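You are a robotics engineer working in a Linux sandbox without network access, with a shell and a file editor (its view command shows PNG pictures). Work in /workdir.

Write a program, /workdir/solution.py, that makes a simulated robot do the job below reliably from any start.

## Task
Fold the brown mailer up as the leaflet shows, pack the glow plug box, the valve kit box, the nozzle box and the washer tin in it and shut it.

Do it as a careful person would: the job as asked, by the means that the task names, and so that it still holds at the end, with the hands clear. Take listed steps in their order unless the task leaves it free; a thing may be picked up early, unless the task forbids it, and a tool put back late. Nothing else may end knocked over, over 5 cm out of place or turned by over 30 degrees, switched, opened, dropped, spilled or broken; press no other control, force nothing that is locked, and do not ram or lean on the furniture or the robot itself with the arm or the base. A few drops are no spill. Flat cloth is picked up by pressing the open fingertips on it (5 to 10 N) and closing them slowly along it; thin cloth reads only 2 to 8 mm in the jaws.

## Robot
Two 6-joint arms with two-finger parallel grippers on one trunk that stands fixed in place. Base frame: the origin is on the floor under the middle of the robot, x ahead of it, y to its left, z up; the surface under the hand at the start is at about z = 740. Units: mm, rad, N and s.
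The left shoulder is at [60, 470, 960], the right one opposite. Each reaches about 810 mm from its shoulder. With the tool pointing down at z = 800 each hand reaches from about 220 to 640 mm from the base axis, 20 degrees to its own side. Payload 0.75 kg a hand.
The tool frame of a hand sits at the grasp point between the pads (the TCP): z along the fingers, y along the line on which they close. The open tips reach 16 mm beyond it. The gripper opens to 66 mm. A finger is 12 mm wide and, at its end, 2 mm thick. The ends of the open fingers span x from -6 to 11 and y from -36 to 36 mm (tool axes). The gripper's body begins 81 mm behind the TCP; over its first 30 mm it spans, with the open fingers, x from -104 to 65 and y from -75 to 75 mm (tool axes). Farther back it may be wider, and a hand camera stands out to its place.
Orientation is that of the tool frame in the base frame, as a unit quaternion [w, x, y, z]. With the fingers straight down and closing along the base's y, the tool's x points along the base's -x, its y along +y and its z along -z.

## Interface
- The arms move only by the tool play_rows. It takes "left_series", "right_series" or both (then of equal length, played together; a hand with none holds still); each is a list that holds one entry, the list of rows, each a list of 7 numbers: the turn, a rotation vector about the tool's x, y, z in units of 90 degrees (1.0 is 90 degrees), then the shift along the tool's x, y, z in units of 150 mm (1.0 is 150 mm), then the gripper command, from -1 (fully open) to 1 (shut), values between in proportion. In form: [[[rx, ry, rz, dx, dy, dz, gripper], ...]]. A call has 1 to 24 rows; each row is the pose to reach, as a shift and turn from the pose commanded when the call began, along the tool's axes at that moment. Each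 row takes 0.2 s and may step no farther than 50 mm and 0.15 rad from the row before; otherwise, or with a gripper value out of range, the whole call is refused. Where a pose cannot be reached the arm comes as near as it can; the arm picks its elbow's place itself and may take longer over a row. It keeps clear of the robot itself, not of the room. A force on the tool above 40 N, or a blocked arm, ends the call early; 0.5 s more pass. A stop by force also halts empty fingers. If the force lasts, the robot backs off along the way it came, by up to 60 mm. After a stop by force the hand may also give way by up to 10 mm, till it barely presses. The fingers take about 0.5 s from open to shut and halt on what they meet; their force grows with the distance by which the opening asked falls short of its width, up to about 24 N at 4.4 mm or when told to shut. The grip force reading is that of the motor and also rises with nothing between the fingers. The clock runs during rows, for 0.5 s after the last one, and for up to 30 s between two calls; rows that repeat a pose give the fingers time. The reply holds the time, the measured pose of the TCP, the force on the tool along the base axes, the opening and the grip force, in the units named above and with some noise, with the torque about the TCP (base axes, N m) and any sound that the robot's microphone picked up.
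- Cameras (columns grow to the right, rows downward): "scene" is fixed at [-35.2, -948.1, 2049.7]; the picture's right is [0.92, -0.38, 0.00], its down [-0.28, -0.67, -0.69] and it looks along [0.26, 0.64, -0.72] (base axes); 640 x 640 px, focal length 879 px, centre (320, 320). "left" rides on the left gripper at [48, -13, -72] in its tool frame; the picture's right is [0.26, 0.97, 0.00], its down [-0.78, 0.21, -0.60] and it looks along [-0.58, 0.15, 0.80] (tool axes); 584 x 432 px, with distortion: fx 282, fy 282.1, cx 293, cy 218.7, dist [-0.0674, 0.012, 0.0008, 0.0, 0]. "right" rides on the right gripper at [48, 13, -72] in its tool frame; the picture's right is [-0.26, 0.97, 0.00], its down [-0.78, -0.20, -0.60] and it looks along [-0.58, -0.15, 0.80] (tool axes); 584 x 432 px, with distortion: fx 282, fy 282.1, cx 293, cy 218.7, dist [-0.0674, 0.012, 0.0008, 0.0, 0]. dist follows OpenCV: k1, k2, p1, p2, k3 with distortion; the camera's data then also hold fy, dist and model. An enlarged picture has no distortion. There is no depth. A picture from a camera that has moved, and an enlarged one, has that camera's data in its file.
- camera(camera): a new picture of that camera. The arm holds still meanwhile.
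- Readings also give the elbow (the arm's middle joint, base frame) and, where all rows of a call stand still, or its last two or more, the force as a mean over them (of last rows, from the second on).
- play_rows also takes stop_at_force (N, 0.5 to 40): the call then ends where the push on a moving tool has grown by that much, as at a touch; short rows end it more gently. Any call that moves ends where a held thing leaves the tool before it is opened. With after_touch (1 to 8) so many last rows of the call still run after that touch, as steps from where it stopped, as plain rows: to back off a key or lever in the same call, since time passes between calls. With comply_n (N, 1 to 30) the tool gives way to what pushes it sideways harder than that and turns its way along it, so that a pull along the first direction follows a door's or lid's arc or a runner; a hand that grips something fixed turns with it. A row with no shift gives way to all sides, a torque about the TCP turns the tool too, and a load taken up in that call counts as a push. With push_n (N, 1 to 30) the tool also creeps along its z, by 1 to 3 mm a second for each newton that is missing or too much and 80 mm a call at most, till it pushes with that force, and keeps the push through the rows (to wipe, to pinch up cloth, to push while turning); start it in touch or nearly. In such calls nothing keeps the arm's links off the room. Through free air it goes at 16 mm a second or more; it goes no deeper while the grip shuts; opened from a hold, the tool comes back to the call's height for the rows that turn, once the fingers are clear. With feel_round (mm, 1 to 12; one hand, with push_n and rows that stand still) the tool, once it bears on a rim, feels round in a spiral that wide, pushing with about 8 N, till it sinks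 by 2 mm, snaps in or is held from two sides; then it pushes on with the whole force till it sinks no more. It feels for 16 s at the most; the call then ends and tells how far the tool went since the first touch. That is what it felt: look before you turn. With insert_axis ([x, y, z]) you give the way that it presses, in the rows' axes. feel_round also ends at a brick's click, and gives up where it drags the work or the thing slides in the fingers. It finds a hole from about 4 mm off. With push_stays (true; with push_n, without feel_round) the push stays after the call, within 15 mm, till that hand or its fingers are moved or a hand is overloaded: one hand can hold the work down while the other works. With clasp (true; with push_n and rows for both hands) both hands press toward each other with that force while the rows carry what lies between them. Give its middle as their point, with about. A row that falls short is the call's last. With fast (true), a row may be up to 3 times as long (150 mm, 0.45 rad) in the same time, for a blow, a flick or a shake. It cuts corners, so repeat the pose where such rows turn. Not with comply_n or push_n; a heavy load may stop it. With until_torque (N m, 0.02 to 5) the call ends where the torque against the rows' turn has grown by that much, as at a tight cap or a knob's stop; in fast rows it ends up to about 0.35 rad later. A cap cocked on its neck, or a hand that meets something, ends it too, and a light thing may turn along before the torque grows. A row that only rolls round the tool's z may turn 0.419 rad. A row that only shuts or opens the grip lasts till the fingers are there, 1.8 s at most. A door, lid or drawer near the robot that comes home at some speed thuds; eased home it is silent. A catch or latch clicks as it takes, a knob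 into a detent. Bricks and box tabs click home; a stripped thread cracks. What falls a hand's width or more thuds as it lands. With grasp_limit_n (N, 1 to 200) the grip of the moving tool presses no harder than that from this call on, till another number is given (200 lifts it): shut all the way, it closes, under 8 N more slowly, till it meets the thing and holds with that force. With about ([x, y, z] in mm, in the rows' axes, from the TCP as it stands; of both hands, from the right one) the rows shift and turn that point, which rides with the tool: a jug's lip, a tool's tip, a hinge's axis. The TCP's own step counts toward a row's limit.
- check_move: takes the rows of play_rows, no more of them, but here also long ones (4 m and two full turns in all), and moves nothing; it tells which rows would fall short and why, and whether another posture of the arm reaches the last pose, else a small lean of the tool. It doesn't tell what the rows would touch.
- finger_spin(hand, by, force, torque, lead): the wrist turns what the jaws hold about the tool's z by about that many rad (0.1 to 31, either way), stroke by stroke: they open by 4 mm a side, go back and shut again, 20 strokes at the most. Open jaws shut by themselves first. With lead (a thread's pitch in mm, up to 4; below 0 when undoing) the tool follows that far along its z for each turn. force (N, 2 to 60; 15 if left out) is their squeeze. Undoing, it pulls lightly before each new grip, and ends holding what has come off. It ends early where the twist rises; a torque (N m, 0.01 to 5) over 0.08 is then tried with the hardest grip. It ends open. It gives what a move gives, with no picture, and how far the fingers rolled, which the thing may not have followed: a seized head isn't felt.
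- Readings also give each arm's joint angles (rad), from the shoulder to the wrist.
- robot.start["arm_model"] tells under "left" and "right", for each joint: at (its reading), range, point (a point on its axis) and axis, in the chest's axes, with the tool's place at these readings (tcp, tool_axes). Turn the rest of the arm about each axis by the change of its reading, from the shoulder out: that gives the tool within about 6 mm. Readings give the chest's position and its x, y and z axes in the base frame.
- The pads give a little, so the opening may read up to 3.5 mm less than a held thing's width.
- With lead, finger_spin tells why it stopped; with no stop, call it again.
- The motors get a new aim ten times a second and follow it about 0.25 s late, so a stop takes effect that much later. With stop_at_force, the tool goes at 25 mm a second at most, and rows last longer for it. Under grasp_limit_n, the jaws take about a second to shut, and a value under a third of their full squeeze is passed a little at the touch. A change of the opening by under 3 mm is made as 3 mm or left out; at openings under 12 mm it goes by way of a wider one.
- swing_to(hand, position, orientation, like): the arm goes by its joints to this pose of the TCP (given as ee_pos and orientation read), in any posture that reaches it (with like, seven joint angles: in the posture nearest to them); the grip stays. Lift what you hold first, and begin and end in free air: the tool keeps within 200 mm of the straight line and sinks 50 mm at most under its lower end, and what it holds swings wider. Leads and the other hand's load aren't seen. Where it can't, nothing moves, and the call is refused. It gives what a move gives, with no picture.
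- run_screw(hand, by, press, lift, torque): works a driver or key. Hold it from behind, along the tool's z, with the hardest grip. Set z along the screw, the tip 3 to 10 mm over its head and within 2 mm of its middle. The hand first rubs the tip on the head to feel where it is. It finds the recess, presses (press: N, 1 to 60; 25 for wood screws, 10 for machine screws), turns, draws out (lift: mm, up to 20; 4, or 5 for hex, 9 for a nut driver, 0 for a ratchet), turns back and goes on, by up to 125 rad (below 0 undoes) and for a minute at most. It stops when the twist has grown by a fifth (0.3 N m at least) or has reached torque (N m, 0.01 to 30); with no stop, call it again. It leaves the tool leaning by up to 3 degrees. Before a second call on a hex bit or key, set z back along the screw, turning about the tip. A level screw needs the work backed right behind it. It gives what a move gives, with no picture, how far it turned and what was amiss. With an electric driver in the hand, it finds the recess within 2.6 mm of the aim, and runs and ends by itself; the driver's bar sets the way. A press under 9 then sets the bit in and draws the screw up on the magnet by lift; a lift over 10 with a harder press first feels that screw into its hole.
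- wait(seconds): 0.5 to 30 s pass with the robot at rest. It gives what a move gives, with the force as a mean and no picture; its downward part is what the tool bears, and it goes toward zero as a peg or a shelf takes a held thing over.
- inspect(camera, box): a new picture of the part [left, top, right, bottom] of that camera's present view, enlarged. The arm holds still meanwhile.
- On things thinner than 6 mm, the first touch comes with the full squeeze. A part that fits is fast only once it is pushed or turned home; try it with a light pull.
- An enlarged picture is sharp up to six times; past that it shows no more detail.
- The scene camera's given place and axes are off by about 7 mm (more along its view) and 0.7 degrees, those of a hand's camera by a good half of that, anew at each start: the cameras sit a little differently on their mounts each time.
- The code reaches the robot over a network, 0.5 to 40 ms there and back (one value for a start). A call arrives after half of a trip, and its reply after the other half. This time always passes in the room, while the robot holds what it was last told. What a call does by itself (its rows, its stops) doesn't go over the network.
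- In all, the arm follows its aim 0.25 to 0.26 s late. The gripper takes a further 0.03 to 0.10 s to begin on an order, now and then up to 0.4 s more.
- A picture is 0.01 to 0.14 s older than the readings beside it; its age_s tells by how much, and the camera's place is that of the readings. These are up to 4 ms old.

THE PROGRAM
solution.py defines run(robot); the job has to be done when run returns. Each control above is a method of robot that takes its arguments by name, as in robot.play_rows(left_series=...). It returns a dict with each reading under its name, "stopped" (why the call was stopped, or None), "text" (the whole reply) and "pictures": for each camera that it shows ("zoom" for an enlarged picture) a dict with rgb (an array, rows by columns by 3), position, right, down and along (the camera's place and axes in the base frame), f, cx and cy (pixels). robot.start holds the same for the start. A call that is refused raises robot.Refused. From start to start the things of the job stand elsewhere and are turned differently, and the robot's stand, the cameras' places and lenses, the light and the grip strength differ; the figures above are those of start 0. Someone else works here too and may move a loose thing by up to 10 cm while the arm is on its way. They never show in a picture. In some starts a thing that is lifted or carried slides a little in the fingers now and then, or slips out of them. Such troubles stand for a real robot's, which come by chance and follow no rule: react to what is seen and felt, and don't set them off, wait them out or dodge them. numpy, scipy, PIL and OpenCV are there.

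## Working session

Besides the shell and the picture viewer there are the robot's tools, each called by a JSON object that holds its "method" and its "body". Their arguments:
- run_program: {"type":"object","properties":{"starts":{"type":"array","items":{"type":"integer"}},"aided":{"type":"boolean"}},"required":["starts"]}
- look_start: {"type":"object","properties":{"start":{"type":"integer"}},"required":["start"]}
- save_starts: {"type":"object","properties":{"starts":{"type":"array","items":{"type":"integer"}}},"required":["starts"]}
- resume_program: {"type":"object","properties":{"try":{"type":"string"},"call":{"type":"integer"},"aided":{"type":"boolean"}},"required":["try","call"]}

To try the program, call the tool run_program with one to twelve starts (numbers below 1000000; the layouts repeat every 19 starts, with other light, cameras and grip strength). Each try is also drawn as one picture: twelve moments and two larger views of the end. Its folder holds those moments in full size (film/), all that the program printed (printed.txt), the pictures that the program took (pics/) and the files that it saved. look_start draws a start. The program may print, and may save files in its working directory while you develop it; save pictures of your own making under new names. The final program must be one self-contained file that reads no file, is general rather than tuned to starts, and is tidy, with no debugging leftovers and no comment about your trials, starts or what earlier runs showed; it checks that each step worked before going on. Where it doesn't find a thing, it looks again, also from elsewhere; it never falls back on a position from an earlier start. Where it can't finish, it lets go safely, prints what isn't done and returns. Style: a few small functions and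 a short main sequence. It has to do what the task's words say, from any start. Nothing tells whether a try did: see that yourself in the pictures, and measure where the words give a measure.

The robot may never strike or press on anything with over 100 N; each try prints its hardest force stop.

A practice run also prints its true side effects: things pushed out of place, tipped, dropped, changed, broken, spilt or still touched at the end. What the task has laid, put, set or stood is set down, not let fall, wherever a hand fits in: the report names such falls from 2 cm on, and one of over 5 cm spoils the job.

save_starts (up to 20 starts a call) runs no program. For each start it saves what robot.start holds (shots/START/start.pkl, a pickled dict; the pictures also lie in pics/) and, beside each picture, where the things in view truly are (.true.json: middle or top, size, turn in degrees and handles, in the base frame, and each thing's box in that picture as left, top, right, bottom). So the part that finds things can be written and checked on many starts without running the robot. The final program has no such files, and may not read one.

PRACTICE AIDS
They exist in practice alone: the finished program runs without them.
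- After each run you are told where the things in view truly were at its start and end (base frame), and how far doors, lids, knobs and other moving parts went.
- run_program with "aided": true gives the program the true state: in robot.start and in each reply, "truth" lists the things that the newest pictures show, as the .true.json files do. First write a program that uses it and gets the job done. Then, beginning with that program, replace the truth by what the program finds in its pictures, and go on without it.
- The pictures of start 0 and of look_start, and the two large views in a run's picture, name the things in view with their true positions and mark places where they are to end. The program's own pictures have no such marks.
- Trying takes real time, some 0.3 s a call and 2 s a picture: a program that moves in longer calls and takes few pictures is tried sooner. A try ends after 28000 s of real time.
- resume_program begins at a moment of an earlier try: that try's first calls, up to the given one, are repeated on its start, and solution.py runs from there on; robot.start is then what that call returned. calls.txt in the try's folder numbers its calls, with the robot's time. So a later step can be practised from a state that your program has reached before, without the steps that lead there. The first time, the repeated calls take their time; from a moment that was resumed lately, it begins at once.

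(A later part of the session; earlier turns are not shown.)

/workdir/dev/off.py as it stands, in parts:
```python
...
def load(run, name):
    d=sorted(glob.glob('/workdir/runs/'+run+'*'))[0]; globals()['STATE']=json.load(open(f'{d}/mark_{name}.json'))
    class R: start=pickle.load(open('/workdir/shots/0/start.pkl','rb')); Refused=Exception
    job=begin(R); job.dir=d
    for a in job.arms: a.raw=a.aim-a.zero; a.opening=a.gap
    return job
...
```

```bash
cd /workdir/dev; cat fold.py; cat pack.py; cat dbg.py
```

```text
def refit(job, view, mailer, spread):
    doubts = {name: 6 for name, angle in mailer.angles.items() if angle > 3 and name not in job.locked}
    m, quality = fit(view, mailer, doubts, (20, 12, 7, 4, 3, 2), spread)
    log('look', round(quality, 2), view.matched[1].sum(), job.mailer.R.T @ (m.p - job.mailer.p), round(m.bearing - job.mailer.bearing, 1))
    overlay(view, m, '%03d' % job.robot.n)
    return m, quality


def look(job, arm):
    """Sets the mailer's place right by what the hand sees from where it is about to work."""
    view = job.picture(arm)
    mailer, quality = refit(job, view, job.mailer, (5, 5, 2, 0.008, 0.008, 0.02))
    if quality > 0.45:
        job.mailer = mailer
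    elif quality < 0.25 and len(view.matched[0]) > 60 and not FAKE(job):
        raise Failed("the mailer is not where it was")


def vantage(job, arm, names):
    """Takes the hand to where its camera sees the mailer well, and the named panels best."""
    def worth(k):
        view.p, view.R = arm.eye(q[k])
        seen, clear = visible(view, job.mailer, among)
        flow = [np.linalg.norm(view.project(Q) - view.project(P), axis=1).clip(0, 4) * seen * (0.4 + clear) for Q in nudged]
        return np.log(1 + (seen & clear).sum()) + sum(np.log(1 + f.sum()) for f in flow) - cost[k]

    view, among = View(job.robot.start["pictures"][arm.name], arm.eye(arm.q)), slice(None, None, 3)
    view.hide_fingers(*arm.pose, 66)
    P, *nudged = [job.mailer.bent(more).rim(view.p)[0][among] for more in [{}] + [{name: job.mailer.angles[name] + 5} for name in names]]
    target = np.mean([P.mean(0)] + [job.mailer.frame(name)[0] for name in names], 0)
    p = job.station(arm, target, HANDS, 290)
    q, room = arm.solve(p, HANDS, arm.aim)
    cost = strain(q, room) + np.linalg.norm(q - arm.aim, axis=1) / 6 + crowding(job, arm, p, HANDS, 66, job.mailer, (), 30)
    usable = np.flatnonzero(cost < cost.min() + 1)
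    go(job, arm, q[max(usable[::len(usable) // 60 + 1], key=worth)])


def survey(job, arm, *names):
    """Finds the mailer's place anew from a good viewpoint, and measures the named creases."""
    for half in (12, 108, 108):
        vantage(job, arm, names)
        view = job.picture(arm)
        mailer = locate(view, job.mailer, half, np.arange(-half, half + 1, 12) / 4)
        mailer = fit(view, mailer, {}, (10, 6, 4, 3), (10, 10, 2, 0.008, 0.008, 0.05))[0]
        for name in names:
            mailer.angles[name] = gauge(view, mailer, name); log('gauge', name, mailer.angles[name], round(max(SCAN), 1), round(max([s for k, s in enumerate(SCAN) if abs(3 * k - mailer.angles[name]) > 10] or [0]), 1))
        mailer, quality = refit(job, view, mailer, (5, 5, 2, 0.008, 0.008, 0.02))
        if quality > 0.45:
            job.mailer = mailer; log('seen', *['%s=%.0f/%s' % (k, mailer.angles[k], T(job, k)[k]) for k in names])
            return [mailer.angles[name] for name in names]
        park(job, arm)
    raise Failed("the mailer was not found again")


def lever(job, name, spots):
    """With one fingertip pressed down behind the crease and the other at the panel's edge, the hand rolls and raises the panel."""
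    def pose(place, roll, gap=66, up=0, press=0, squeeze=0, out=0):
        (spot, spin, pitch), (p, R) = place, job.mailer.bent({name: 0}).frame(name)
        axes = Ry(-roll) @ Rx(pitch) @ Rz(spin) @ DOWN
        tip = vec(out - back, spot, 1.5 + up + abs(pitch) / 12) + gap / 2 * np.sign(axes[0, 1]) * axes[:, 1] * (1, -1, 1)
        return p + R @ (tip + fix), R @ axes, gap - squeeze, -press * UP

    def build(most, *place):
        return ([pose(place, 0, up=60)] + [pose(place, roll, gap, 4 * (roll < 0)) for roll in (-7, most / 2, most)],
                [job.mailer.bent({name: start + most * k / 2}) for k in (0, 0, 1, 2)])

    def tips():
        (p, R), (crease, axes) = arm.pose, job.mailer.bent({name: 0}).frame(name)
        return sorted(((p + s * arm.opening / 2 * R[:, 1] - crease) @ axes for s in (1, -1)), key=lambda tip: tip[0])

    def touch(roll, up, out):
        job.move(arm, (None, None, None, np.zeros(3)), *[pose(place, roll, 66, up + z, press, out=out) for z, press in ((5, 0), (0, 0), (0, 9))], step=4, rest=1)
        return tips()

    arm, start, fix, level = job.arm, job.mailer.angles[name], np.zeros(3), 0.5
    span = width(name) * np.cos(np.radians(start)) + start / 40
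    back = min(12, 62 - span - start / 12)
    gap = back + span
    options = [((50 - most + abs(skew) + abs(pitch) / 2) / 10, most, spot, spin + skew, pitch)
               for most, spot, spin, skew, pitch in product((50, 44, 38), spots, (90, -90), (0, -10, 10), (0, -8, 8, -16, 16))]
    (most, *place), like = choose(job, arm, build, options, [name])
    go(job, arm, arm.solve(*pose(place, -2, up=25 + start)[:2], like)[0])
    look(job, arm)
    job.move(arm, pose(place, 0, up=10, out=6))
    table = touch(-7, 5, 6)[1][2] if start < 4 else None
    for _ in range(3):
        miss = touch(5, 0, 0)[0][0] + back
        if abs(miss) < 1.3 + start / 20:
            break
        fix[0] -= miss
    job.move(arm, pose(place, 3, press=24), pose(place, level, press=24), step=4, rest=1)
    for _ in range(3 * (start < 4)):
        height = tips()[1][2] - table; log('lifter', np.array([miss, level, height]))
        if 0.2 < height < 1.3:
            break
        level += 0.75 - height
        job.move(arm, pose(place, level, press=24), rest=1)
    job.move(arm, pose(place, level, gap, 0, 24, 7), step=2, rest=3, grasp_limit_n=8); dbg(job, 'shut')
    job.move(arm, *[pose(place, roll, gap, 0, 24, 7) for roll in np.linspace(0, most, 13)[1:]], step=8, rest=2); dbg(job, 'peak')
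    job.move(arm, pose(place, most / 2, gap, 0, 12), pose(place, most / 2, press=6), rest=1, step=10, grasp_limit_n=200)
    job.move(arm, pose(place, most / 4), pose(place, 0, up=8), pose(place, 0, up=62))
    return min(start + 18, 36)


def press(job, arm, spot, lean, force, touched=()):
    """Presses the shut fingers down on a spot of the mailer, if it can be with the hand leaning that far toward the mailer's left."""
    def point(R, up):
        return job.mailer.at(*spot) + np.multiply.outer(up + np.abs(R[..., 2, :]) @ (5, 2.4, 0), UP)

    own = (1 + HANDS[..., 2] @ job.mailer.R @ Rx(-lean)[:, 2]) * (2 if lean else 8)
    _, (_, R), like = thread(job, arm, [(point(HANDS, up), own, min(up, 66), job.mailer) for up in (80, 0)], touched)
    go(job, arm, like)
    look(job, arm)
    job.move(arm, (None, None, 0), (), (point(R, 20), R), (point(R, 6),), step=20)
    job.move(arm, (point(R, 0),), (None, None, 0, -force * UP), step=4, rest=2)


def pin(job, arm, side, force):
    """Holds the box down with both fingers laid across the top of a finished side wall."""
    def pose(lean, skew, spin, up=0, press=0):
        R = job.mailer.R @ hand(lean, 90 * s + skew, 90 * s + skew + spin)
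        return job.mailer.at(-14, 82 * s, 65.5 + up), R, 48, -press * UP

    s = 1 if side == "L" else -1
    options = [(abs(lean - 62) / 15 + abs(skew) / 15, lean, skew, spin) for lean in (62, 55, 48) for skew in (0, -8, 8) for spin in (0, 180)]
    option, like = choose(job, arm, lambda *o: ([pose(*o, 55), pose(*o)], [job.mailer] * 2), options, job.locked)
    go(job, arm, like)
    look(job, arm)
    job.move(arm, pose(*option, 6), step=15)
    job.move(arm, pose(*option), pose(*option, 0, force), step=3, rest=2); show(job, 'pin', arm)


def let_go(job, arm):
    p, R = arm.chain(arm.aim)[:2]
    job.move(arm, (p, R, None, np.zeros(3)), (p + 3 * UP,), (p + 10 * UP,), (p + 90 * UP,))


def withdraw(job, arm, distance):
    """Draws the hand back along its fingers, or as nearly so as the arm can."""
    p, R = arm.chain(arm.aim)[:2]
    for way in (-R[:, 2], (UP - R[:, 2]) / 1.7, UP):
        with suppress(Failed):
            return job.move(arm, (p - 15 * R[:, 2],), (p + distance * way,))


def steps(course, size):
    """Crease angles along a course, which gives a list of angles for each crease, at most size degrees apart."""
    keys = np.array(list(course.values()), float).T
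    rows = [keys[:1]] + [np.linspace(a, b, int(np.abs(b - a).max() / size) + 2)[1:] for a, b in zip(keys, keys[1:])]
    return [dict(zip(course, row)) for row in np.vstack(rows)]


def twist(job, name, grips, course, touched=()):
    """Grips a panel by its faces and takes the creases along a course. Grips are (cost, u, v, slant in the panel's plane)."""
    def pose(angles, u, v, slant, flip, gap=0, out=0):
        p, R = job.mailer.bent(angles).frame(name)
        axes = R @ Rz(slant) @ Ry(-90) @ Rz(90 * flip)
        return p + R @ vec(u, v, 0) - out * axes[:, 2], axes, gap

    def astride(out, u, v, *rest):
        R, (p, axes) = pose(states[0], u, v, *rest)[1], job.mailer.frame(name)
        spread = (width(name) - u) * axes[:, 0] @ R[:, 1]
        return p + axes @ vec(u, v, 0) + R @ vec(0, spread / 2, out * (u - width(name) - 25)), R, abs(spread) + 26

    def build(*grip):
        return [astride(1.3, *grip), astride(0, *grip)] + [pose(s, *grip) for s in states], [job.mailer.bent(s) for s in [{}, {}] + states]

    arm, states = job.arm, steps(course, 28)
    grip, like = choose(job, arm, build, [(*g, flip) for g in grips for flip in (1, -1)], [name, *touched])
    go(job, arm, like)
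    look(job, arm)
    job.move(arm, astride(1, *grip), astride(0, *grip), step=12)
    job.move(arm, pose(states[0], *grip, 16), step=5, rest=1)
    job.move(arm, pose(states[0], *grip), rest=3, grasp_limit_n=200); log('gripped', arm.opening)
    for part in np.array_split(steps({k: v[:-1] for k, v in course.items()}, 6), PARTS[0]):
        job.move(arm, *[pose(s, *grip) for s in part], step=10); log(np.array(list(part[-1].values())))
    job.move(arm, (), rest=5)
    job.move(arm, *[pose(s, *grip) for s in steps({k: v[-2:] for k, v in course.items()}, 9)], pose(states[-1], *grip, 30), rest=2)
    job.move(arm, pose(states[-1], *grip, 30, 100 - grip[0]))
    job.mailer = job.mailer.bent(states[-1])


def drag(job, target):
    """Slides the mailer to a place with both fingertips pressed on its base."""
    def pose(f, x, y, lean, toward, spin, up=0, press=0):
        m = between(job.mailer, target, f)
        return m.at(x, y, 3 + up + 5 * np.sin(np.radians(lean))), m.R @ hand(lean, toward, toward + spin), 66, -press * UP

    def build(*option):
        ways = [pose(0, *option, 80)] + [pose(f, *option) for f in np.linspace(0, 1, 5)] + [pose(1, *option, 80)]
        return ways, [between(job.mailer, target, f) for f in (0, 0, 0.25, 0.5, 0.75, 1, 1)]

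    arm = job.arm
    option, like = choose(job, arm, build, [(lean / 60, 0, 0, lean, toward, spin) for lean in (0, 12, 24) for toward in range(0, 360, 30) for spin in (0, 180)])
    go(job, arm, like)
    look(job, arm)
    job.move(arm, pose(0, *option, 5))
    job.move(arm, pose(0, *option), pose(0, *option, 0, 10), step=4, rest=1)
    job.move(arm, *[pose(f, *option, 0, 10) for f in np.linspace(0, 1, 9)[1:]], step=10, rest=1)
    let_go(job, arm)
    job.mailer = target
    look(job, arm)


def between(a, b, f):
    return Mailer(a.p + f * (b.p - a.p), turn(f * rotvec(b.R @ a.R.T)) @ a.R, a.angles)


def against(mailer, name, u, v, R):
    """Where the shut fingers touch a panel's outer face u from its crease, or else its far edge, and how steeply they meet that edge."""
    (p, axes), far = mailer.frame(name), width(name)
    x, y, z = np.moveaxis(axes.T @ R, -1, 0)
    ahead = cross(vec(0, 1, 0), z) / (np.hypot(z[..., :1], z[..., 2:]) + 1e-6)
    half = lambda way, k: abs((x * way).sum(-1, keepdims=True)) * (5 + 0.3 * k) + abs((y * way).sum(-1, keepdims=True)) * (2.4 + 0.4 * k)
    tip, flank = (half(ahead, k) * ahead - k * z for k in (0, far - u))
    steep = np.arctan2((flank - tip)[..., 2:], (flank - tip)[..., :1]).clip(0)
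    local = np.where(steep > 0, vec(far, 0, 0) - flank * (1, 0, 1), (u - tip) * (1, 0, 0) - half(UP, 0) * UP)
    return p + (local + vec(0, v, -1.5)) @ axes.T, steep[..., 0]


def sweep(job, name, spots, course, release, touched=(), dwell=3):
    """Pushes a panel's outer face along a course with the shut fingers, and eases it back to the share release of the way.

    Spots are (cost, u, v); like the creases' angles, u and v may be lists of values along the way."""
    def state(f, spot):
        now = lambda values: np.interp(f, np.linspace(0, 1, np.size(values)), np.ravel(values))
        return job.mailer.bent({k: now(v) for k, v in course.items()}), name, *map(now, spot)

    def stage(m, *spot, out=0):
        p, steep = against(m, *spot, HANDS)
        return p - out * HANDS[..., 2], steep + (0.5 - off_fingers(p, HANDS, 0, cloud(m, [name, *touched]))).clip(0) / 2, min(out, 66), m

    def route(own, *spot):
        cost, hands, like = thread(job, arm, [stage(*state(0, spot), out=70)] + [stage(*state(f, spot)) for f in keys], [name, *touched])
        return own + cost, spot, Slerp(keys, Rotation.from_matrix(hands[1:])), like

    def pose(f, off=0, out=0):
        R, (m, *rest) = hands(f).as_matrix(), state(f, spot)
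        return against(m, *rest, R)[0] - off * m.frame(name)[1][:, 2] * (1, 1, 0) - out * R[:, 2], R, 0, -m.angles.get("press", 0) * UP

    arm, span = job.arm, sum(np.abs(np.diff(v)).sum() for v in course.values())
    keys, fine = (np.linspace(0, 1, int(span / size) + 2) for size in (16, 6))
    cost, spot, hands, like = min((route(*s) for s in spots), key=lambda r: r[0])
    if cost > 4:
        raise Failed(f"the {arm.name} hand has no way to fold the {name}")
    log('clearance', int(min([off_body(*pose(f)[:2], cloud(state(f, spot)[0], NAMES)) for f in fine])), round(cost, 2))
    go(job, arm, like)
    look(job, arm)
    job.move(arm, (None, None, 0), (), (), pose(0, 4, 20), pose(0, 4), step=14)
    for part in np.array_split(fine, PARTS[0]):
        job.move(arm, *map(pose, part), step=15); dbg(job, 'sweep')
        if 'parts' in DEBUG: show(job, ''); cam(job)
    job.take(job.robot.wait(seconds=dwell)); dbg(job, 'peak')
    job.move(arm, *map(pose, fine[fine > release][::-2]), pose(release, 4), step=20)
    withdraw(job, arm, 70)


def roll_over(job, side):
    """One finger bends the inner wall over the ears while the other backs the outer wall, till the two walls are pinched together."""
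    def state(row):
        return job.mailer.bent(dict(zip(names, row)))

    def pose(row, v, pitch, flip, out=0):
        (p, R), (foot, wall) = state(row).frame(names[2]), state(row).frame(names[0])
        axes = job.mailer.R @ Rz(90 if side == "L" else -90) @ Ry(row[4]) @ Rx(pitch)
        across = axes[:, 0]
        tip = p + R @ vec(row[3], v, -1.5 + 2.4 * min(0, R[:, 2] @ across))
        gap = min(66, ((tip - foot) @ wall[:, 2] + 1.5) / max(0.01, -wall[:, 2] @ across) + row[5])
        return tip + across * gap / 2 + out * axes[:, 2], axes @ Rz(90 * flip) @ DOWN, gap

    def build(*option):
        return [pose(course[0], *option, 50)] + [pose(row, *option) for row in course], [job.mailer, *map(state, course)]

    arm, names = job.arm, [part + side for part in ("outer", "top", "inner")]
    outer, top, inner = (job.mailer.angles[name] for name in names)
    course = np.array([(outer - 6, top, inner, 36, 50, 12), (outer + 5, 62, 40, 36, 50, 9), (outer + 15, 62, 40, 36, 42, 0), (89, 62, 40, 38, 22, 0),
                       (90, 80, 52, 38, 4, 0), (90, 88, 62, 38, -4, 0), (90, 85, 80, 36, -4, 0), (90, 78, 99, 35, 0, 0)])
    option, like = choose(job, arm, build, [(abs(v) / 30 + abs(pitch) / 30, v, pitch, flip) for v, pitch, flip in
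                                            product((0, -12, 12), (0, -10, 10, -20, 20, -30, 30), (1, -1))], names + ["front ear" + side, "back ear" + side])
    go(job, arm, like)
    look(job, arm)
    job.move(arm, pose(course[0], *option), step=15)
    fine = np.vstack([np.linspace(a, b, 5)[1:] for a, b in zip(course, course[1:])])
    for part in np.array_split(fine, PARTS[0]):
        job.move(arm, *[pose(row, *option) for row in part], step=10)
        if 'parts' in DEBUG: show(job, '')
    for roll, force in ((0, 0), (8, 5), (16, 5), (0, 5), (0, 20), (-10, 10), (16, 10), (0, 10)):
        job.move(arm, (*pose(course[-1] + vec(0, 0, 0, 0, roll, 0), *option)[:2], 0, -force * UP), step=5, rest=1); show(job, 'pinch %d %d' % (roll, force))
    job.move(arm, (None, None, 0, 0 * UP))
    job.move(arm, (None, None, 40), rest=2)
    job.move(arm, (*pose(course[-1], *option, 80)[:2], 66))
    job.mailer = state((90, 90, 90))


def until(job, name, least, action, *arguments):
    """Repeats an action, which tells the angle it should leave, till the camera shows a crease bent far enough."""
    for _ in range(5):
        if job.mailer.angles[name] < least:
            job.mailer.angles[name] = action(job, name, *arguments)
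            survey(job, job.arm, name)
    if job.mailer.angles[name] < least:
        raise Failed(f"the {name} panel does not stay folded")


def fold_ear(job, name, v):
    sweep(job, name, [(0, (41, 38), v)], {name: (job.mailer.angles[name] - 14, 160)}, 0.5)
    return 88


def fold_side(job, side):
    s, names = 1 if side == "L" else -1, [part + side for part in ("outer", "top", "inner")]
    course = lambda *rows: dict(zip(names, zip(*rows)))
    grips = lambda u: [(abs(slant) / 40 + abs(v) / 40, u, v, slant) for slant in (0, -12, 12, -24, 24, -36, 36) for v in (0, -15, 15)]
    until(job, names[2], 27, lever, (0, -4, 4))
    for ear, v in (("back ear", 16), ("front ear", -16)):
        until(job, ear + side, 80, fold_ear, s * v)
    twist(job, names[2], grips(37), course((2, 6, 62), (45, 6, 50), (92, 3, 28), (46, 2, 36)))
    twist(job, names[2], grips(-11), course((62, 0, 3), (42, 60, 0), (34, 94, 0), (64, 58, 0), (48, 48, 10)), names)
    job.mailer.angles.update(zip(names, (45, 44, 21)))
    roll_over(job, side)
    job.locked += names + ["front ear" + side, "back ear" + side]
    press(job, job.arm, (0, s * 87.5, 62), 0, 24, job.locked); let_go(job, job.arm)


import json, base64, zlib, pickle
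np.set_printoptions(precision=1, suppress=True, linewidth=200)
def log(*a):
    with open('log.txt', 'a') as f: print(*a, file=f)
ABBR = lambda n: ''.join(w[0] for w in n.replace('brown mailer ', '').split()).upper()
JOBS = [None]
class Spy:
    def __init__(s, robot, n): s.robot, s.n, s.start, s.Refused, s.T, s.scene, s.line = robot, n, robot.start, robot.Refused, {}, None, ''
    def __getattr__(s, name):
        def call(**k):
            try: r = getattr(s.robot, name)(**k)
            except s.Refused as e:
                log('  REFUSED', name, e); raise
            s.n += 1; s.last = r
            if 'scene' in r.get('pictures', {}): s.scene = r['pictures']['scene']
            extra = [l for l in r['text'].split('\n') if l and not l.startswith(('left_', 'right_', 'chest', 'clock', 'left joints', 'right joints', 'stops so'))]
            if (extra or r['stopped']) and name not in ('camera', 'inspect'): log('  TXT', s.n, r.get('clock'), extra, r['stopped'])
            if r.get('truth'):
                T = {t['name']: t for t in r['truth']}; s.T.update(T); b = T.get('brown mailer')
                line = ' '.join('%s=%.0f' % (ABBR(n), t['now']) for n, t in sorted(T.items()) if 'now' in t and abs(t['now']) > .5) + ' ' + str(b and (*b['centre'], b['yaw']+90, b['tilt']))
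                new = {ABBR(n): t['now'] for n, t in s.T.items() if 'now' in t}; old = s.line or {}
                if b: new.update(x=b['centre'][0], y=b['centre'][1], z=b['centre'][2], yaw=b['yaw']+90, tilt=b['tilt'])
                ch = {k: v for k, v in new.items() if abs(v - old.get(k, 0)) > (2.5 if v > 20 else 1.5)}
                if ch: log('   #%d' % s.n, ' '.join('%s=%.0f' % kv for kv in ch.items()))
                s.line = {**old, **ch}
            return r
        return call
def cam(job, c=None): job.robot.camera(camera=c or job.arm.name)
def zoom(job, P, size):
    s = job.robot
    if s.scene is None: s.camera(camera='scene')
    c = s.scene; d = np.asarray(P, float)-c['position']; z = d@c['along']
    u, v = c['cx']+c['f']*(d@c['right'])/z, c['cy']+c['f']*(d@c['down'])/z; w = size/2*c['f']/z
    u = np.clip(u, w, 640-w); v = np.clip(v, w, 640-w)
    s.inspect(camera='scene', box=[int(u-w), int(v-w), int(u+w), int(v+w)])
def show(job, tag='', arm=None):
    arm = arm or job.arm; m = job.mailer; p, R = arm.pose; pa, Ra = arm.chain(arm.aim)[:2]; r = arm.reply; h = R[:, 1]*arm.opening/2
    log(tag, r['clock'], 'tips', m.R.T@(p+h-m.at(0, 0)), m.R.T@(p-h-m.at(0, 0)), 'err', m.R.T@(p-pa), 'F', m.R.T@np.array(r.get(arm.name+'_mean force', r[arm.name+'_wrist_force'])), 'T', m.R.T@np.array(r[arm.name+'_torque'])*10, 'op', arm.opening, r[arm.name+'_finger_force'])
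def overlay(view, m, tag):
    im = np.ascontiguousarray(view.picture['rgb'][..., ::-1]); im = (255*(im/255.)**.8).astype('u1')
    idx, ok = view.matched
    for (u, v), o in zip(view.project(m.rim(view.p)[0][idx]), ok): cv2.circle(im, (int(u*16), int(v*16)), 14, (255, 255, 0) if o else (0, 0, 255), -1, cv2.LINE_AA, 4)
    cv2.imwrite('ov_%s.jpg' % tag, im)
def plain(o):
    if isinstance(o, Bench): return {'B': base64.b64encode(zlib.compress(pickle.dumps({k: np.round(v).astype('i2') if np.ndim(v) == 2 else v for k, v in vars(o).items()}))).decode()}
    if isinstance(o, np.ndarray): return {'@': o.tolist()}
    if isinstance(o, tuple): return {'()': [plain(x) for x in o]}
    if isinstance(o, list): return [plain(x) for x in o]
    if isinstance(o, dict): return {k: plain(v) for k, v in o.items()}
    return o.item() if isinstance(o, np.generic) else o
def unplain(o):
    if isinstance(o, list): return [unplain(x) for x in o]
    if not isinstance(o, dict): return o
    if 'B' in o:
        b = Bench.__new__(Bench); vars(b).update(pickle.loads(zlib.decompress(base64.b64decode(o['B'])))); return b
    return np.array(o['@']) if '@' in o else tuple(unplain(x) for x in o['()']) if '()' in o else {k: unplain(v) for k, v in o.items()}
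ARMKEYS = 'offset q0 limits points axes R0 p0 zero lean load cmd aim gap mount lens wrist links'.split()
def mark(job, name, quiet=False):
    st = dict(n=job.robot.n, arms=[{k: getattr(a, k) for k in ARMKEYS} for a in job.arms], place=(job.mailer.p, job.mailer.R), angles=job.mailer.angles, arm=job.arm.name,
              more={k: v for k, v in vars(job).items() if k not in ('robot', 'left', 'right', 'arms', 'arm', 'mailer', 'heard')})
    json.dump(plain(st), open('mark_%s.json' % name, 'w')); log('@%s' % name) if quiet else log('== mark', name, job.robot.n, job.robot.last.get('clock'))
def begin(robot):
    st = unplain(globals().get('STATE'))
    spy = Spy(robot, st['n'] if st else 0); spy.last = robot.start
    if not st:
        JOBS[0] = Job(spy); return JOBS[0]
    job = JOBS[0] = Job.__new__(Job); job.robot, job.heard, job.arms, job.locked = spy, '', [], []
    for name, d in zip(('left', 'right'), st['arms']):
        a = Arm.__new__(Arm); a.name, a.side = name, 1 if name == 'left' else -1; a.offset = np.zeros(3); a.halted = False; vars(a).update(d)
        if 'links' not in d:
            t, _, _, (_, s, e, _, w, _) = a.chain(np.zeros(6)); u = e-s; a.wrist, a.links = t-w, (np.linalg.norm(u), np.linalg.norm(w-e), np.arctan2(u[0], u[2]))
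        a.read(robot.start); job.arms.append(a)
    spy.start = {**robot.start, 'pictures': {h: robot.start.get('pictures', {}).get(h) or spy.camera(camera=h)['pictures'][h] for h in ('left', 'right')}} if 'ake' not in str(type(robot)) else robot.start
    job.left, job.right = job.arms; job.arm = getattr(job, st['arm']); job.mailer = Mailer(*st['place'], st['angles']); vars(job).update(st['more'])
    return job
TRUE = {'front': 'front wall', 'back': 'back wall', 'lid': 'lid', 'flap': 'tuck flap'}
for s_, w_ in (('L', 'left'), ('R', 'right')):
    TRUE.update({k+s_: w_+' '+v for k, v in {'front ear': 'front ear', 'back ear': 'back ear', 'wing': 'lid wing', 'outer': 'outer wall', 'top': 'wall top', 'inner': 'inner wall'}.items()})
def truth(job):
    for k, v in TRUE.items():
        t = job.robot.T.get('brown mailer '+v)
        if t: job.mailer.angles[k] = t['now']
DEBUG = []
def dbg(job, tag):
    if tag in DEBUG: show(job, tag)
    if tag+'!' in DEBUG: show(job, tag); cam(job)
PARTS = [2, 8]
QMIN = [0.7]
def T(job, *names): return {n: job.robot.T.get('brown mailer ' + TRUE[n], {}).get('now') for n in names}
FAKE = lambda job: 'ake' in str(type(job.robot.robot))
CLEAR = []
def why(job, arm, w, m, touched):
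    c = crowding(job, arm, *w[:3], m, touched); names = ['room', 'floor', 'rival']
    names += [min(NAMES, key=lambda n: off_body(*w[:2], cloud(m, [n]))), min(set(NAMES) - set(touched), key=lambda n: off_fingers(*w[:3], cloud(m, [n]))) + '/f']
    return '%s=%.1f' % (names[np.argmin(CLEAR)], c) if c > .3 else ''
def explain(job, arm, build, options, touched):
    for o in options:
        ways, ms = build(*o); out = []
        for w, m in zip(ways, ms):
            q, room = arm.solve(*w[:2]); s = strain(q, room); jump = len(out) and np.abs(q - q_).max() > 1.3; q_ = q; out.append('JUMP' * int(jump) + ('%.1f%s' % (s, q) if s > .9 else '') + why(job, arm, w, m, touched))
        log('  why', o, out)
def draw_bench(job, path='bench.png'):
    b = job.bench; im = np.dstack([np.where(b.clear < 0, b.height * 2, 0), np.where(b.clear > 0, 80 + b.clear / 2, 0), 150 * (b.board > 0) + 100 * (b.support(np.indices(b.clear.shape).transpose(1, 2, 0) * 4 + b.corner) < 0)]).clip(0, 255).astype('u1')
    for i, j in ((job.mailer.rim(UP * 1e5)[0][:, :2] - b.corner) / 4).round().astype(int): im[i, j] = 255
    cv2.imwrite(path, im[::-1, ::-1])
def leaning(job, R):
    z = -job.mailer.R.T @ R[:, 2]; lean, toward = np.degrees(np.arccos(np.clip(z[2], -1, 1))), np.degrees(np.arctan2(z[1], z[0]))
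    x = turn(Rz(toward) @ vec(0, -np.radians(lean), 0)) @ job.mailer.R.T @ R[:, 0]
    return int(round(lean)), int(round(toward)), int(round(np.degrees(np.arctan2(x[1], x[0]))))
SCAN = []
```

```bash
cd /workdir/dev; for f in m7 m8 m9 m10 m11 m13 m14; do echo "## $f"; cat $f.py; done; cat fake.py; cat ov.py; ls /workdir/runs/075*/ /workdir/shots/0 /workdir/shots/0/pics; python3 -c "
import json
for t in json.load(open('/workdir/shots/0/pics/000_scene.true.json')):
    if 'mailer ' not in t['name']: print(t)
" | cut -c1-330
```

```text
## m7
def run(robot):
    job = begin(robot); L, Rt = job.arms; m = job.mailer
    hold(job, job.mailer.at(0, -160, 3)); show(job, 'hold', Rt); mark(job, 'held')
    e = 'back earL'; S = lambda *rows: dict(zip(('back', e), zip(*rows))); PARTS[0] = 4
    twist(job, e, [(abs(s + 37) / 20, 18, v, s) for s in (-30, -35, -40, -45, -50) for v in (0, -6)], S((0, 56), (25, 56), (50, 50), (70, 40), (92, 30), (44, 30)), ['back', 'wingL'])
    cam(job); mark(job, 'tw1')
    twist(job, e, [(abs(s + 55) / 20, u, v, s) for s in (-45, -50, -55, -60) for u in (24, 30) for v in (2, -3)], S((44, 30), (60, 15), (80, 0), (100, 0), (118, 0), (134, 0), (69, 10)), ['back', 'wingL'])
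    cam(job); mark(job, 'tw'); zoom(job, job.mailer.at(30, 30, 40), 450)
## m8
def run(robot):
    job = begin(robot); L, Rt = job.arms; m = job.mailer; PARTS[0] = 1
    let_go(job, Rt); hold(job, job.mailer.at(0, -180, 3))
    sweep(job, 'lid', [(0, (30, 20, -5, -10), (70, 30))], {'back': (58, 152)}, 0.15, ['wingL', 'back', 'flap'], 25); job.mailer.angles.update({'back': 85, 'back earL': 0})
    cam(job, 'scene'); mark(job, 'bw')
    sweep(job, 'front', [(0, (52, 48, 46, 44), 45)], {'front': (34, 150)}, 0.35, dwell=10); job.mailer.angles['front'] = 86
    cam(job, 'scene'); mark(job, 'fw')
    sweep(job, 'front earL', [(0, (42, 38), -16)], {'front earL': (-12, 160)}, 0.5); job.mailer.angles['front earL'] = 88
    cam(job, 'scene'); mark(job, 'fe')
    sweep(job, 'back earL', [(0, (42, 38), 16)], {'back earL': (-12, 160)}, 0.5); job.mailer.angles['back earL'] = 88
    zoom(job, job.mailer.at(0, 30, 40), 400); cam(job, 'scene'); mark(job, 'be')
## m9
def run(robot):
    job = begin(robot); L, Rt = job.arms; PARTS[0] = 1; DEBUG[:] = ['peak!']
    job.mailer.angles.update({'front': 80, 'back': 76})
    for rest in (23, 36):
        lever(job, 'innerL', (0, -4, 4)); cam(job); job.mailer.angles['innerL'] = rest
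    sweep(job, 'back earL', [(0, (42, 38), 16)], {'back earL': (-12, 160)}, 0.5); job.mailer.angles['back earL'] = 85
    sweep(job, 'front earL', [(0, (42, 38), -16)], {'front earL': (-12, 160)}, 0.5); job.mailer.angles['front earL'] = 85
    let_go(job, Rt); hold(job, 0, -62)
    mark(job, 'il'); PARTS[0] = 6; DEBUG[:] = ['parts']
    S = lambda *rows: dict(zip(('outerL', 'topL', 'innerL'), zip(*rows)))
    sweep(job, 'innerL', [(0, (44, 42, 44, 44, 44, 42, 40), 0)], S((0, 0, 32), (15, 3, 52), (52, 4, 55), (88, 6, 62), (90, 30, 75), (90, 55, 88), (90, 78, 100)), 1)
    mark(job, 'so')
## m10
def run(robot):
    job = begin(robot); L, Rt = job.arms; PARTS[0] = 1; m = job.mailer
    let_go(job, Rt); park(job, Rt)
    twist(job, 'front', [(abs(s) / 40 + abs(v) / 80, 34, v, s) for s in (0, -15, 15) for v in (0, -30, 30)], {'front': (76, 76, 76), 'turn': (0, -35, -35)})
    cam(job, 'scene')
    hold(job, 0, -180); mark(job, 'turned'); PARTS[0] = 3
    S = lambda *rows: dict(zip(('outerL', 'topL', 'innerL'), zip(*rows)))
    twist(job, 'innerL', [(abs(s) / 40 + abs(v) / 40, 38, v, s) for s in (0, -15, 15, -30, 30) for v in (0, -15, 15)], S((2, 6, 62), (10, 10, 90), (45, 8, 62), (72, 5, 48), (34, 5, 47)))
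    look(job); mark(job, 'tws'); PARTS[0] = 6; DEBUG[:] = ['parts']
    roll_over(job, 'L'); cam(job); zoom(job, job.mailer.at(0, 70, 40), 200)
    mark(job, 'so')
## m11
def run(robot):
    job = begin(robot); L, Rt = job.arms; m = job.mailer; PARTS[0] = 1
    press(job, L, (0, 87.5, 62), 0, 24, ['topL', 'innerL', 'outerL', 'front earL', 'back earL']); let_go(job, L)
    job.mailer.angles.update(outerL=90, topL=81, innerL=99, front=85, back=85)
    let_go(job, Rt); park(job, Rt); m = job.mailer
    d = vec(385, 170, 740) - m.p
    twist(job, 'front', [(abs(s) / 40 + abs(v) / 80, 34, v, s) for s in (0, -15, 15) for v in (0, -30, 30)], {'front': (85,) * 4, 'turn': (0, 90, 180, 180), 'dx': (0, 0, d[0], d[0]), 'dy': (0, 40, d[1], d[1])})
    look(job); park(job, L); mark(job, 'carried')
    press(job, Rt, (0, 87, 62), 45, 24, ["topL", "innerL", "outerL", "front earL", "back earL"]); mark(job, 'turned')
    fold_side(job, 'R'); cam(job, 'scene'); mark(job, 'box')
## m13
def run(robot):
    import time
    job = begin(robot); L, Rt = job.arms; m = job.mailer; PARTS[0] = 1; t = time.process_time()
    fold_side(job, 'R'); cam(job, 'scene'); mark(job, 'box'); log('cpu', time.process_time() - t)
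## m14
def run(robot):
    job = begin(robot); L, Rt = job.arms; m = job.mailer; PARTS[0] = 2
    roll_over(job, 'R'); job.locked += ["topR", "innerR", "outerR", "front earR", "back earR"]
    press(job, job.arm, (0, -87.5, 62), 0, 24, job.locked); let_go(job, job.arm); mark(job, 'box')
# dry run of solution.py against a kinematic stand-in that draws what the program believes
import sys,pickle,json,numpy as np,os,cv2,traceback
os.makedirs('/tmp/fk',exist_ok=True); os.chdir('/tmp/fk'); open('log.txt','w').close()
ns={}; exec(compile(open('/workdir/solution.py').read(),'/workdir/solution.py','exec'),ns)
from scipy.spatial.transform import Rotation as Rot
class Fake:
    class Refused(Exception): pass
    def __init__(s,n):
        s.start=pickle.load(open(f'/workdir/shots/{n}/start.pkl','rb')); s.things=json.load(open(f'/workdir/shots/{n}/pics/000_scene.true.json'))['things']
        t=[t for t in s.things if t['name']=='brown mailer'][0]; s.place=(*t['centre'][:2],t['yaw']+90)
        s.r={k:v for k,v in s.start.items() if k!='pictures'}; s.A={h:ns['Arm'](h,s.start) for h in ('left','right')}; s.t=0; s.calls=0; s.pics=0; s.trail=[]
        st=ns['unplain'](ns.get('STATE'))
        if st:
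            for h,d in zip(('left','right'),st['arms']): s.A[h].raw=d['aim']-d['zero']; s.set(h,*d['cmd']); s.r[h+'_opening']=d['gap']
            s.start.update(s.r)
    def set(s,h,p,R,q=None):
        a=s.A[h]; a.cmd=(p,R); q,m=a.solve(p+R@ns['TIP'],R,a.raw if q is None else q); a.raw=q
        job=ns['JOBS'][0]
        if job is not None:
            b=getattr(job,h)
            if not hasattr(b,'fix'): pass
        s.r[h+'_joint angles']=np.insert(q,2,0).tolist(); s.r[h+'_ee_pos']=p.tolist(); s.r[h+'_orientation']=np.roll(Rot.from_matrix(R).as_quat(),1).tolist()
    def rep(s):
        job=ns['JOBS'][0]; s.calls+=1; s.r['clock']=round(s.t,1); s.r['text']='clock'; s.r['stopped']=None
        for a in job.arms: p,R=a.chain(a.aim-a.zero)[:2]; p=p-a.offset; s.r[a.name+'_ee_pos']=(p-R@ns['TIP']).tolist(); s.r[a.name+'_orientation']=np.roll(Rot.from_matrix(R).as_quat(),1).tolist(); s.r[a.name+'_joint angles']=np.insert(a.aim-a.zero,2,0).tolist(); s.r[a.name+'_opening']=max(s.r[a.name+'_opening'],2.5)
        return dict(s.r)
    def play_rows(s,left_series=None,right_series=None,**k):
        for h,S in (('left',left_series),('right',right_series)):
            if S is None: continue
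            p0,R0=s.A[h].cmd; pp,RR=p0,R0; n=len(S[0])
            for row in S[0]:
                p=p0+R0@np.array(row[3:6])*150; R=R0@Rot.from_rotvec(np.array(row[:3])*np.pi/2).as_matrix()
                assert np.linalg.norm(p-pp)<50*(3 if k.get('fast') else 1) and Rot.from_matrix(RR.T@R).magnitude()<.15*(3 if k.get('fast') else 1),('step',p-pp,Rot.from_matrix(RR.T@R).magnitude())
                pp,RR=p,R; s.r[h+'_opening']=33*(1-row[6])
            s.set(h,p,R)
        s.t+=.5+.2*n; return s.rep()
    def swing_to(s,hand,position,orientation,like=None):
        s.set(hand,np.array(position),Rot.from_quat(np.roll(orientation,-1)).as_matrix(),np.delete(like,2)); s.t+=2; return s.rep()
    def wait(s,seconds): s.t+=seconds; return s.rep()
    def camera(s,camera):
        job=ns['JOBS'][0]; pic=dict(s.start['pictures'][camera]); s.pics+=1
        if camera!='scene':
            a=getattr(job,camera); p,R=a.chain(a.raw)[:2]; p,R=p-a.offset+R@a.mount[0],R@a.mount[1]; pic.update(position=p.tolist(),right=R[:,0],down=R[:,1],along=R[:,2])
            m=job.mailer if any(job.mailer.angles.values()) or ns.get('STATE') or np.linalg.norm(job.mailer.p[:2]-s.place[:2])>30 else ns['Mailer'](np.r_[s.place[:2],740],ns['Rz'](s.place[2]))
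            v=ns['View'](pic,a.eye(a.q) if ns.get('STATE') or m is job.mailer else None); im=np.zeros_like(pic['rgb']); im[:]=(85,125,95); polys=[]
            for R,t,(_,_,_,o) in zip(*m.frames(),ns['PANELS'].values()):
                o=np.concatenate([np.linspace(a,b,8,endpoint=False) for a,b in zip(o,np.roll(o,-1,0))])
                z=1.5+1.5*np.sign(((v.p-t)@R)[2]-1.5); P=np.c_[o,np.full(len(o),z)]@R.T+t; polys.append((P[:,2].max()>746,-np.linalg.norm(P.mean(0)-v.p),v.project(P),.6+.4*abs(R[:,2]@[.3,.4,.87])))
            for _,_,uv,k in sorted(polys,key=lambda p:p[:2]): cv2.fillPoly(im,[(uv.clip(-2000,2000)*16).astype('i4')],(205*k,165*k,120*k),cv2.LINE_AA,4)
            pic['rgb']=im
        return dict(clock=s.t,text='',stopped=None,pictures={camera:pic})
    def inspect(s,camera,box): return dict(clock=s.t,text='',stopped=None,pictures={'zoom':s.start['pictures'][camera]})
for n in sys.argv[1:]:
    ns['JOBS'][0]=None; ns['fit_lens']=lambda *a:None; f=Fake(int(n))
    try: ns['run'](f); print('ok',n,f.calls,'calls',f.pics,'pics',round(f.t),'s')
    except Exception as e: print(n,'FAILED',repr(e),[(f.name,f.lineno) for f in traceback.extract_tb(e.__traceback__)[1:]])
import sys,glob,cv2,numpy as np
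d=sorted(glob.glob('/workdir/runs/'+(sys.argv[1] if sys.argv[1]!='last' else '')+'*'))[-1] if not sys.argv[1].startswith('/') else sys.argv[1]
fs=sorted(glob.glob(d+'/ov_*.jpg')); cols=int(sys.argv[2]); s=float(sys.argv[3])
if len(sys.argv)>4: fs=[fs[int(i)] for i in sys.argv[4].split(',')]
ims=[cv2.putText(cv2.resize(cv2.imread(f),(int(584*s),int(432*s)),interpolation=cv2.INTER_AREA),f.split('ov_')[1][:-4],(3,14),0,.5,(0,255,255)) for f in fs]
while len(ims)%cols: ims.append(ims[0]*0)
cv2.imwrite('/workdir/pics/m.png',np.vstack([np.hstack(ims[i:i+cols]) for i in range(0,len(ims),cols)])); print(len(fs))
/workdir/runs/075_start0/:
calls.txt
film
film.png
log.txt
mark_432.json
mark_448.json
mark_box.json
ov_434.jpg
ov_450.jpg
pics
printed.txt
solution.py

/workdir/shots/0:
pics
start.pkl

/workdir/shots/0/pics:
000_left.json
000_left.png
000_left.true.json
000_right.json
000_right.png
000_right.true.json
000_scene.json
000_scene.png
000_scene.true.jsonTraceback (most recent call last):
  File "<string>", line 4, in <module>
    if 'mailer ' not in t['name']: print(t)
                        ~^^^^^^^^
TypeError: string indices must be integers, not 'str'
```

View /workdir/start0/pics/000_scene.png

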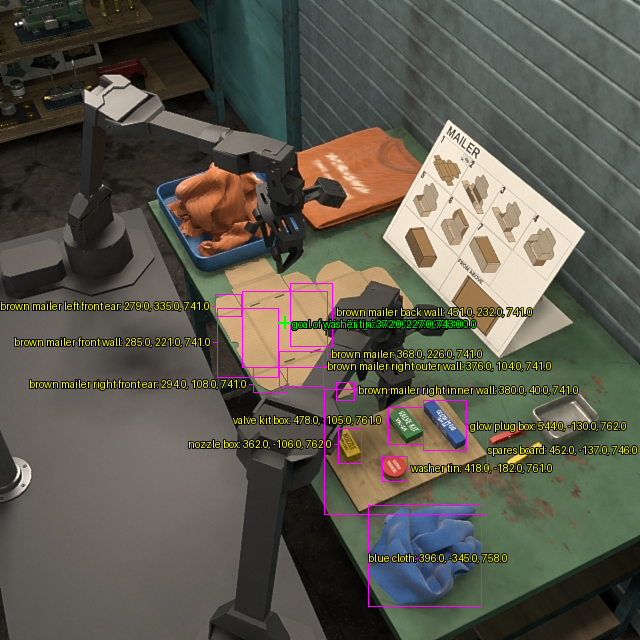

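```bash
cd /workdir/dev; python3 -c "
import json
for n in range(19):
    T={}
    for c in ('scene','left','right'):
        for t in json.load(open(f'/workdir/shots/{n}/pics/000_{c}.true.json'))['things']: T[t['name']]=t
    if n==0:
        for k in ('glow plug box','valve kit box','nozzle box','washer tin','spares board','goal of washer tin'): print(T.get(k))
    print(n,*[(tuple(int(x) for x in T[k]['centre'][:2])+(int(T[k].get('yaw',0)),)+tuple(int(x) for x in T[k]['size'])*(k!='spares board')) if k in T else None for k in ('glow plug box','valve kit box','nozzle box','washer tin','spares board')])
" | sed 's/, /,/g'
python3 -c "
import cv2,numpy as np
ims=[cv2.resize(cv2.imread(f'/workdir/shots/{n}/pics/000_right.png'),(350,259),interpolation=cv2.INTER_AREA) for n in (0,1,2,3,4,6,7,8,9,10,12,13)]
cv2.imwrite('/workdir/pics/m.png',np.vstack([np.hstack(ims[i:i+4]) for i in (0,4,8)]))"
```

```text
{'name': 'glow plug box','centre': [544.0,-130.0,762.0],'size': [104.0,22.0,20.0],'yaw': -83.0,'tilt': 0,'foot_top_z': [752.0,772.0],'box': [299,188,386,233]}
{'name': 'valve kit box','centre': [478.0,-105.0,761.0],'size': [62.0,36.0,18.0],'yaw': -83.0,'tilt': 0,'foot_top_z': [752.0,770.0],'box': [326,132,391,184]}
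{'name': 'nozzle box','centre': [362.0,-106.0,762.0],'size': [58.0,26.0,20.0],'yaw': -89.0,'tilt': 0,'foot_top_z': [752.0,772.0],'box': [313,13,385,64]}
{'name': 'washer tin','centre': [418.0,-182.0,761.0],'size': [43.0,43.0,18.0],'yaw': -86.0,'tilt': 0,'foot_top_z': [752.0,770.0],'box': [256,94,299,141]}
{'name': 'spares board','centre': [452.0,-137.0,746.0],'size': [170.0,260.0,12.0],'yaw': -86.0,'tilt': 0,'foot_top_z': [740.0,752.0],'box': [200,-11,409,241]}
None
0 (544,-130,-83,104,22,20) (478,-105,-83,62,36,18) (362,-106,-89,58,26,20) (418,-182,-86,43,43,18) (452,-137,-86)
1 (515,-230,-93,104,22,20) (454,-193,-93,62,36,18) (340,-173,-99,58,26,20) (381,-258,-96,43,43,18) (423,-220,-96)
2 (564,-96,-81,104,22,20) (497,-73,-81,62,36,18) (381,-78,-87,58,26,20) (440,-152,-84,43,43,18) (473,-106,-84)
3 (603,-98,-75,104,22,20) (534,-82,-75,62,36,18) (419,-99,-81,58,26,20) (485,-167,-78,43,43,18) (513,-118,-78)
4 (573,-12,-74,104,22,20) (504,3,-74,62,36,18) (389,-14,-80,58,26,20) (455,-81,-77,43,43,18) (483,-32,-77)
5 (288,-296,87,104,22,20) (348,-333,87,62,36,18) (462,-354,81,58,26,20) (422,-269,84,43,43,18) (379,-306,84)
6 (333,-144,107,104,22,20) (402,-158,107,62,36,18) (516,-138,101,58,26,20) (449,-72,104,43,43,18) (422,-122,104)
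7 (612,-115,-76,104,22,20) (543,-98,-76,62,36,18) (428,-113,-82,58,26,20) (492,-181,-79,43,43,18) None
8 (539,-111,-75,104,22,20) (471,-94,-75,62,36,18) (355,-110,-81,58,26,20) (420,-178,-78,43,43,18) (449,-129,-78)
9 (576,-107,-83,104,22,20) (510,-81,-83,62,36,18) (394,-82,-89,58,26,20) (449,-158,-86,43,43,18) None
10 (518,-132,-80,104,22,20) (451,-110,-80,62,36,18) (335,-118,-86,58,26,20) (395,-190,-83,43,43,18) (427,-144,-83)
11 (563,-163,-78,104,22,20) (495,-143,-78,62,36,18) (379,-152,-84,58,26,20) (441,-224,-81,43,43,18) (472,-177,-81)
12 (539,-47,-95,104,22,20) (480,-9,-95,62,36,18) (366,15,-101,58,26,20) (404,-71,-98,43,43,18) (448,-35,-98)
13 (524,-11,-74,104,22,20) (454,4,-74,62,36,18) (340,-16,-80,58,26,20) (407,-82,-77,43,43,18) (434,-32,-77)
14 (536,-216,-86,104,22,20) (471,-187,-86,62,36,18) (355,-182,-92,58,26,20) (407,-261,-89,43,43,18) (444,-218,-89)
15 (571,43,-77,104,22,20) (502,61,-77,62,36,18) (387,49,-83,58,26,20) (450,-21,-80,43,43,18) None
16 (531,-235,-81,104,22,20) (465,-211,-81,62,36,18) (348,-215,-87,58,26,20) (406,-289,-84,43,43,18) (440,-244,-84)
17 (539,-18,-86,104,22,20) (475,11,-86,62,36,18) (359,18,-92,58,26,20) (410,-62,-89,43,43,18) None
18 (544,-84,-84,104,22,20) (479,-58,-84,62,36,18) (363,-56,-90,58,26,20) (417,-133,-87,43,43,18) (453,-89,-87)
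```

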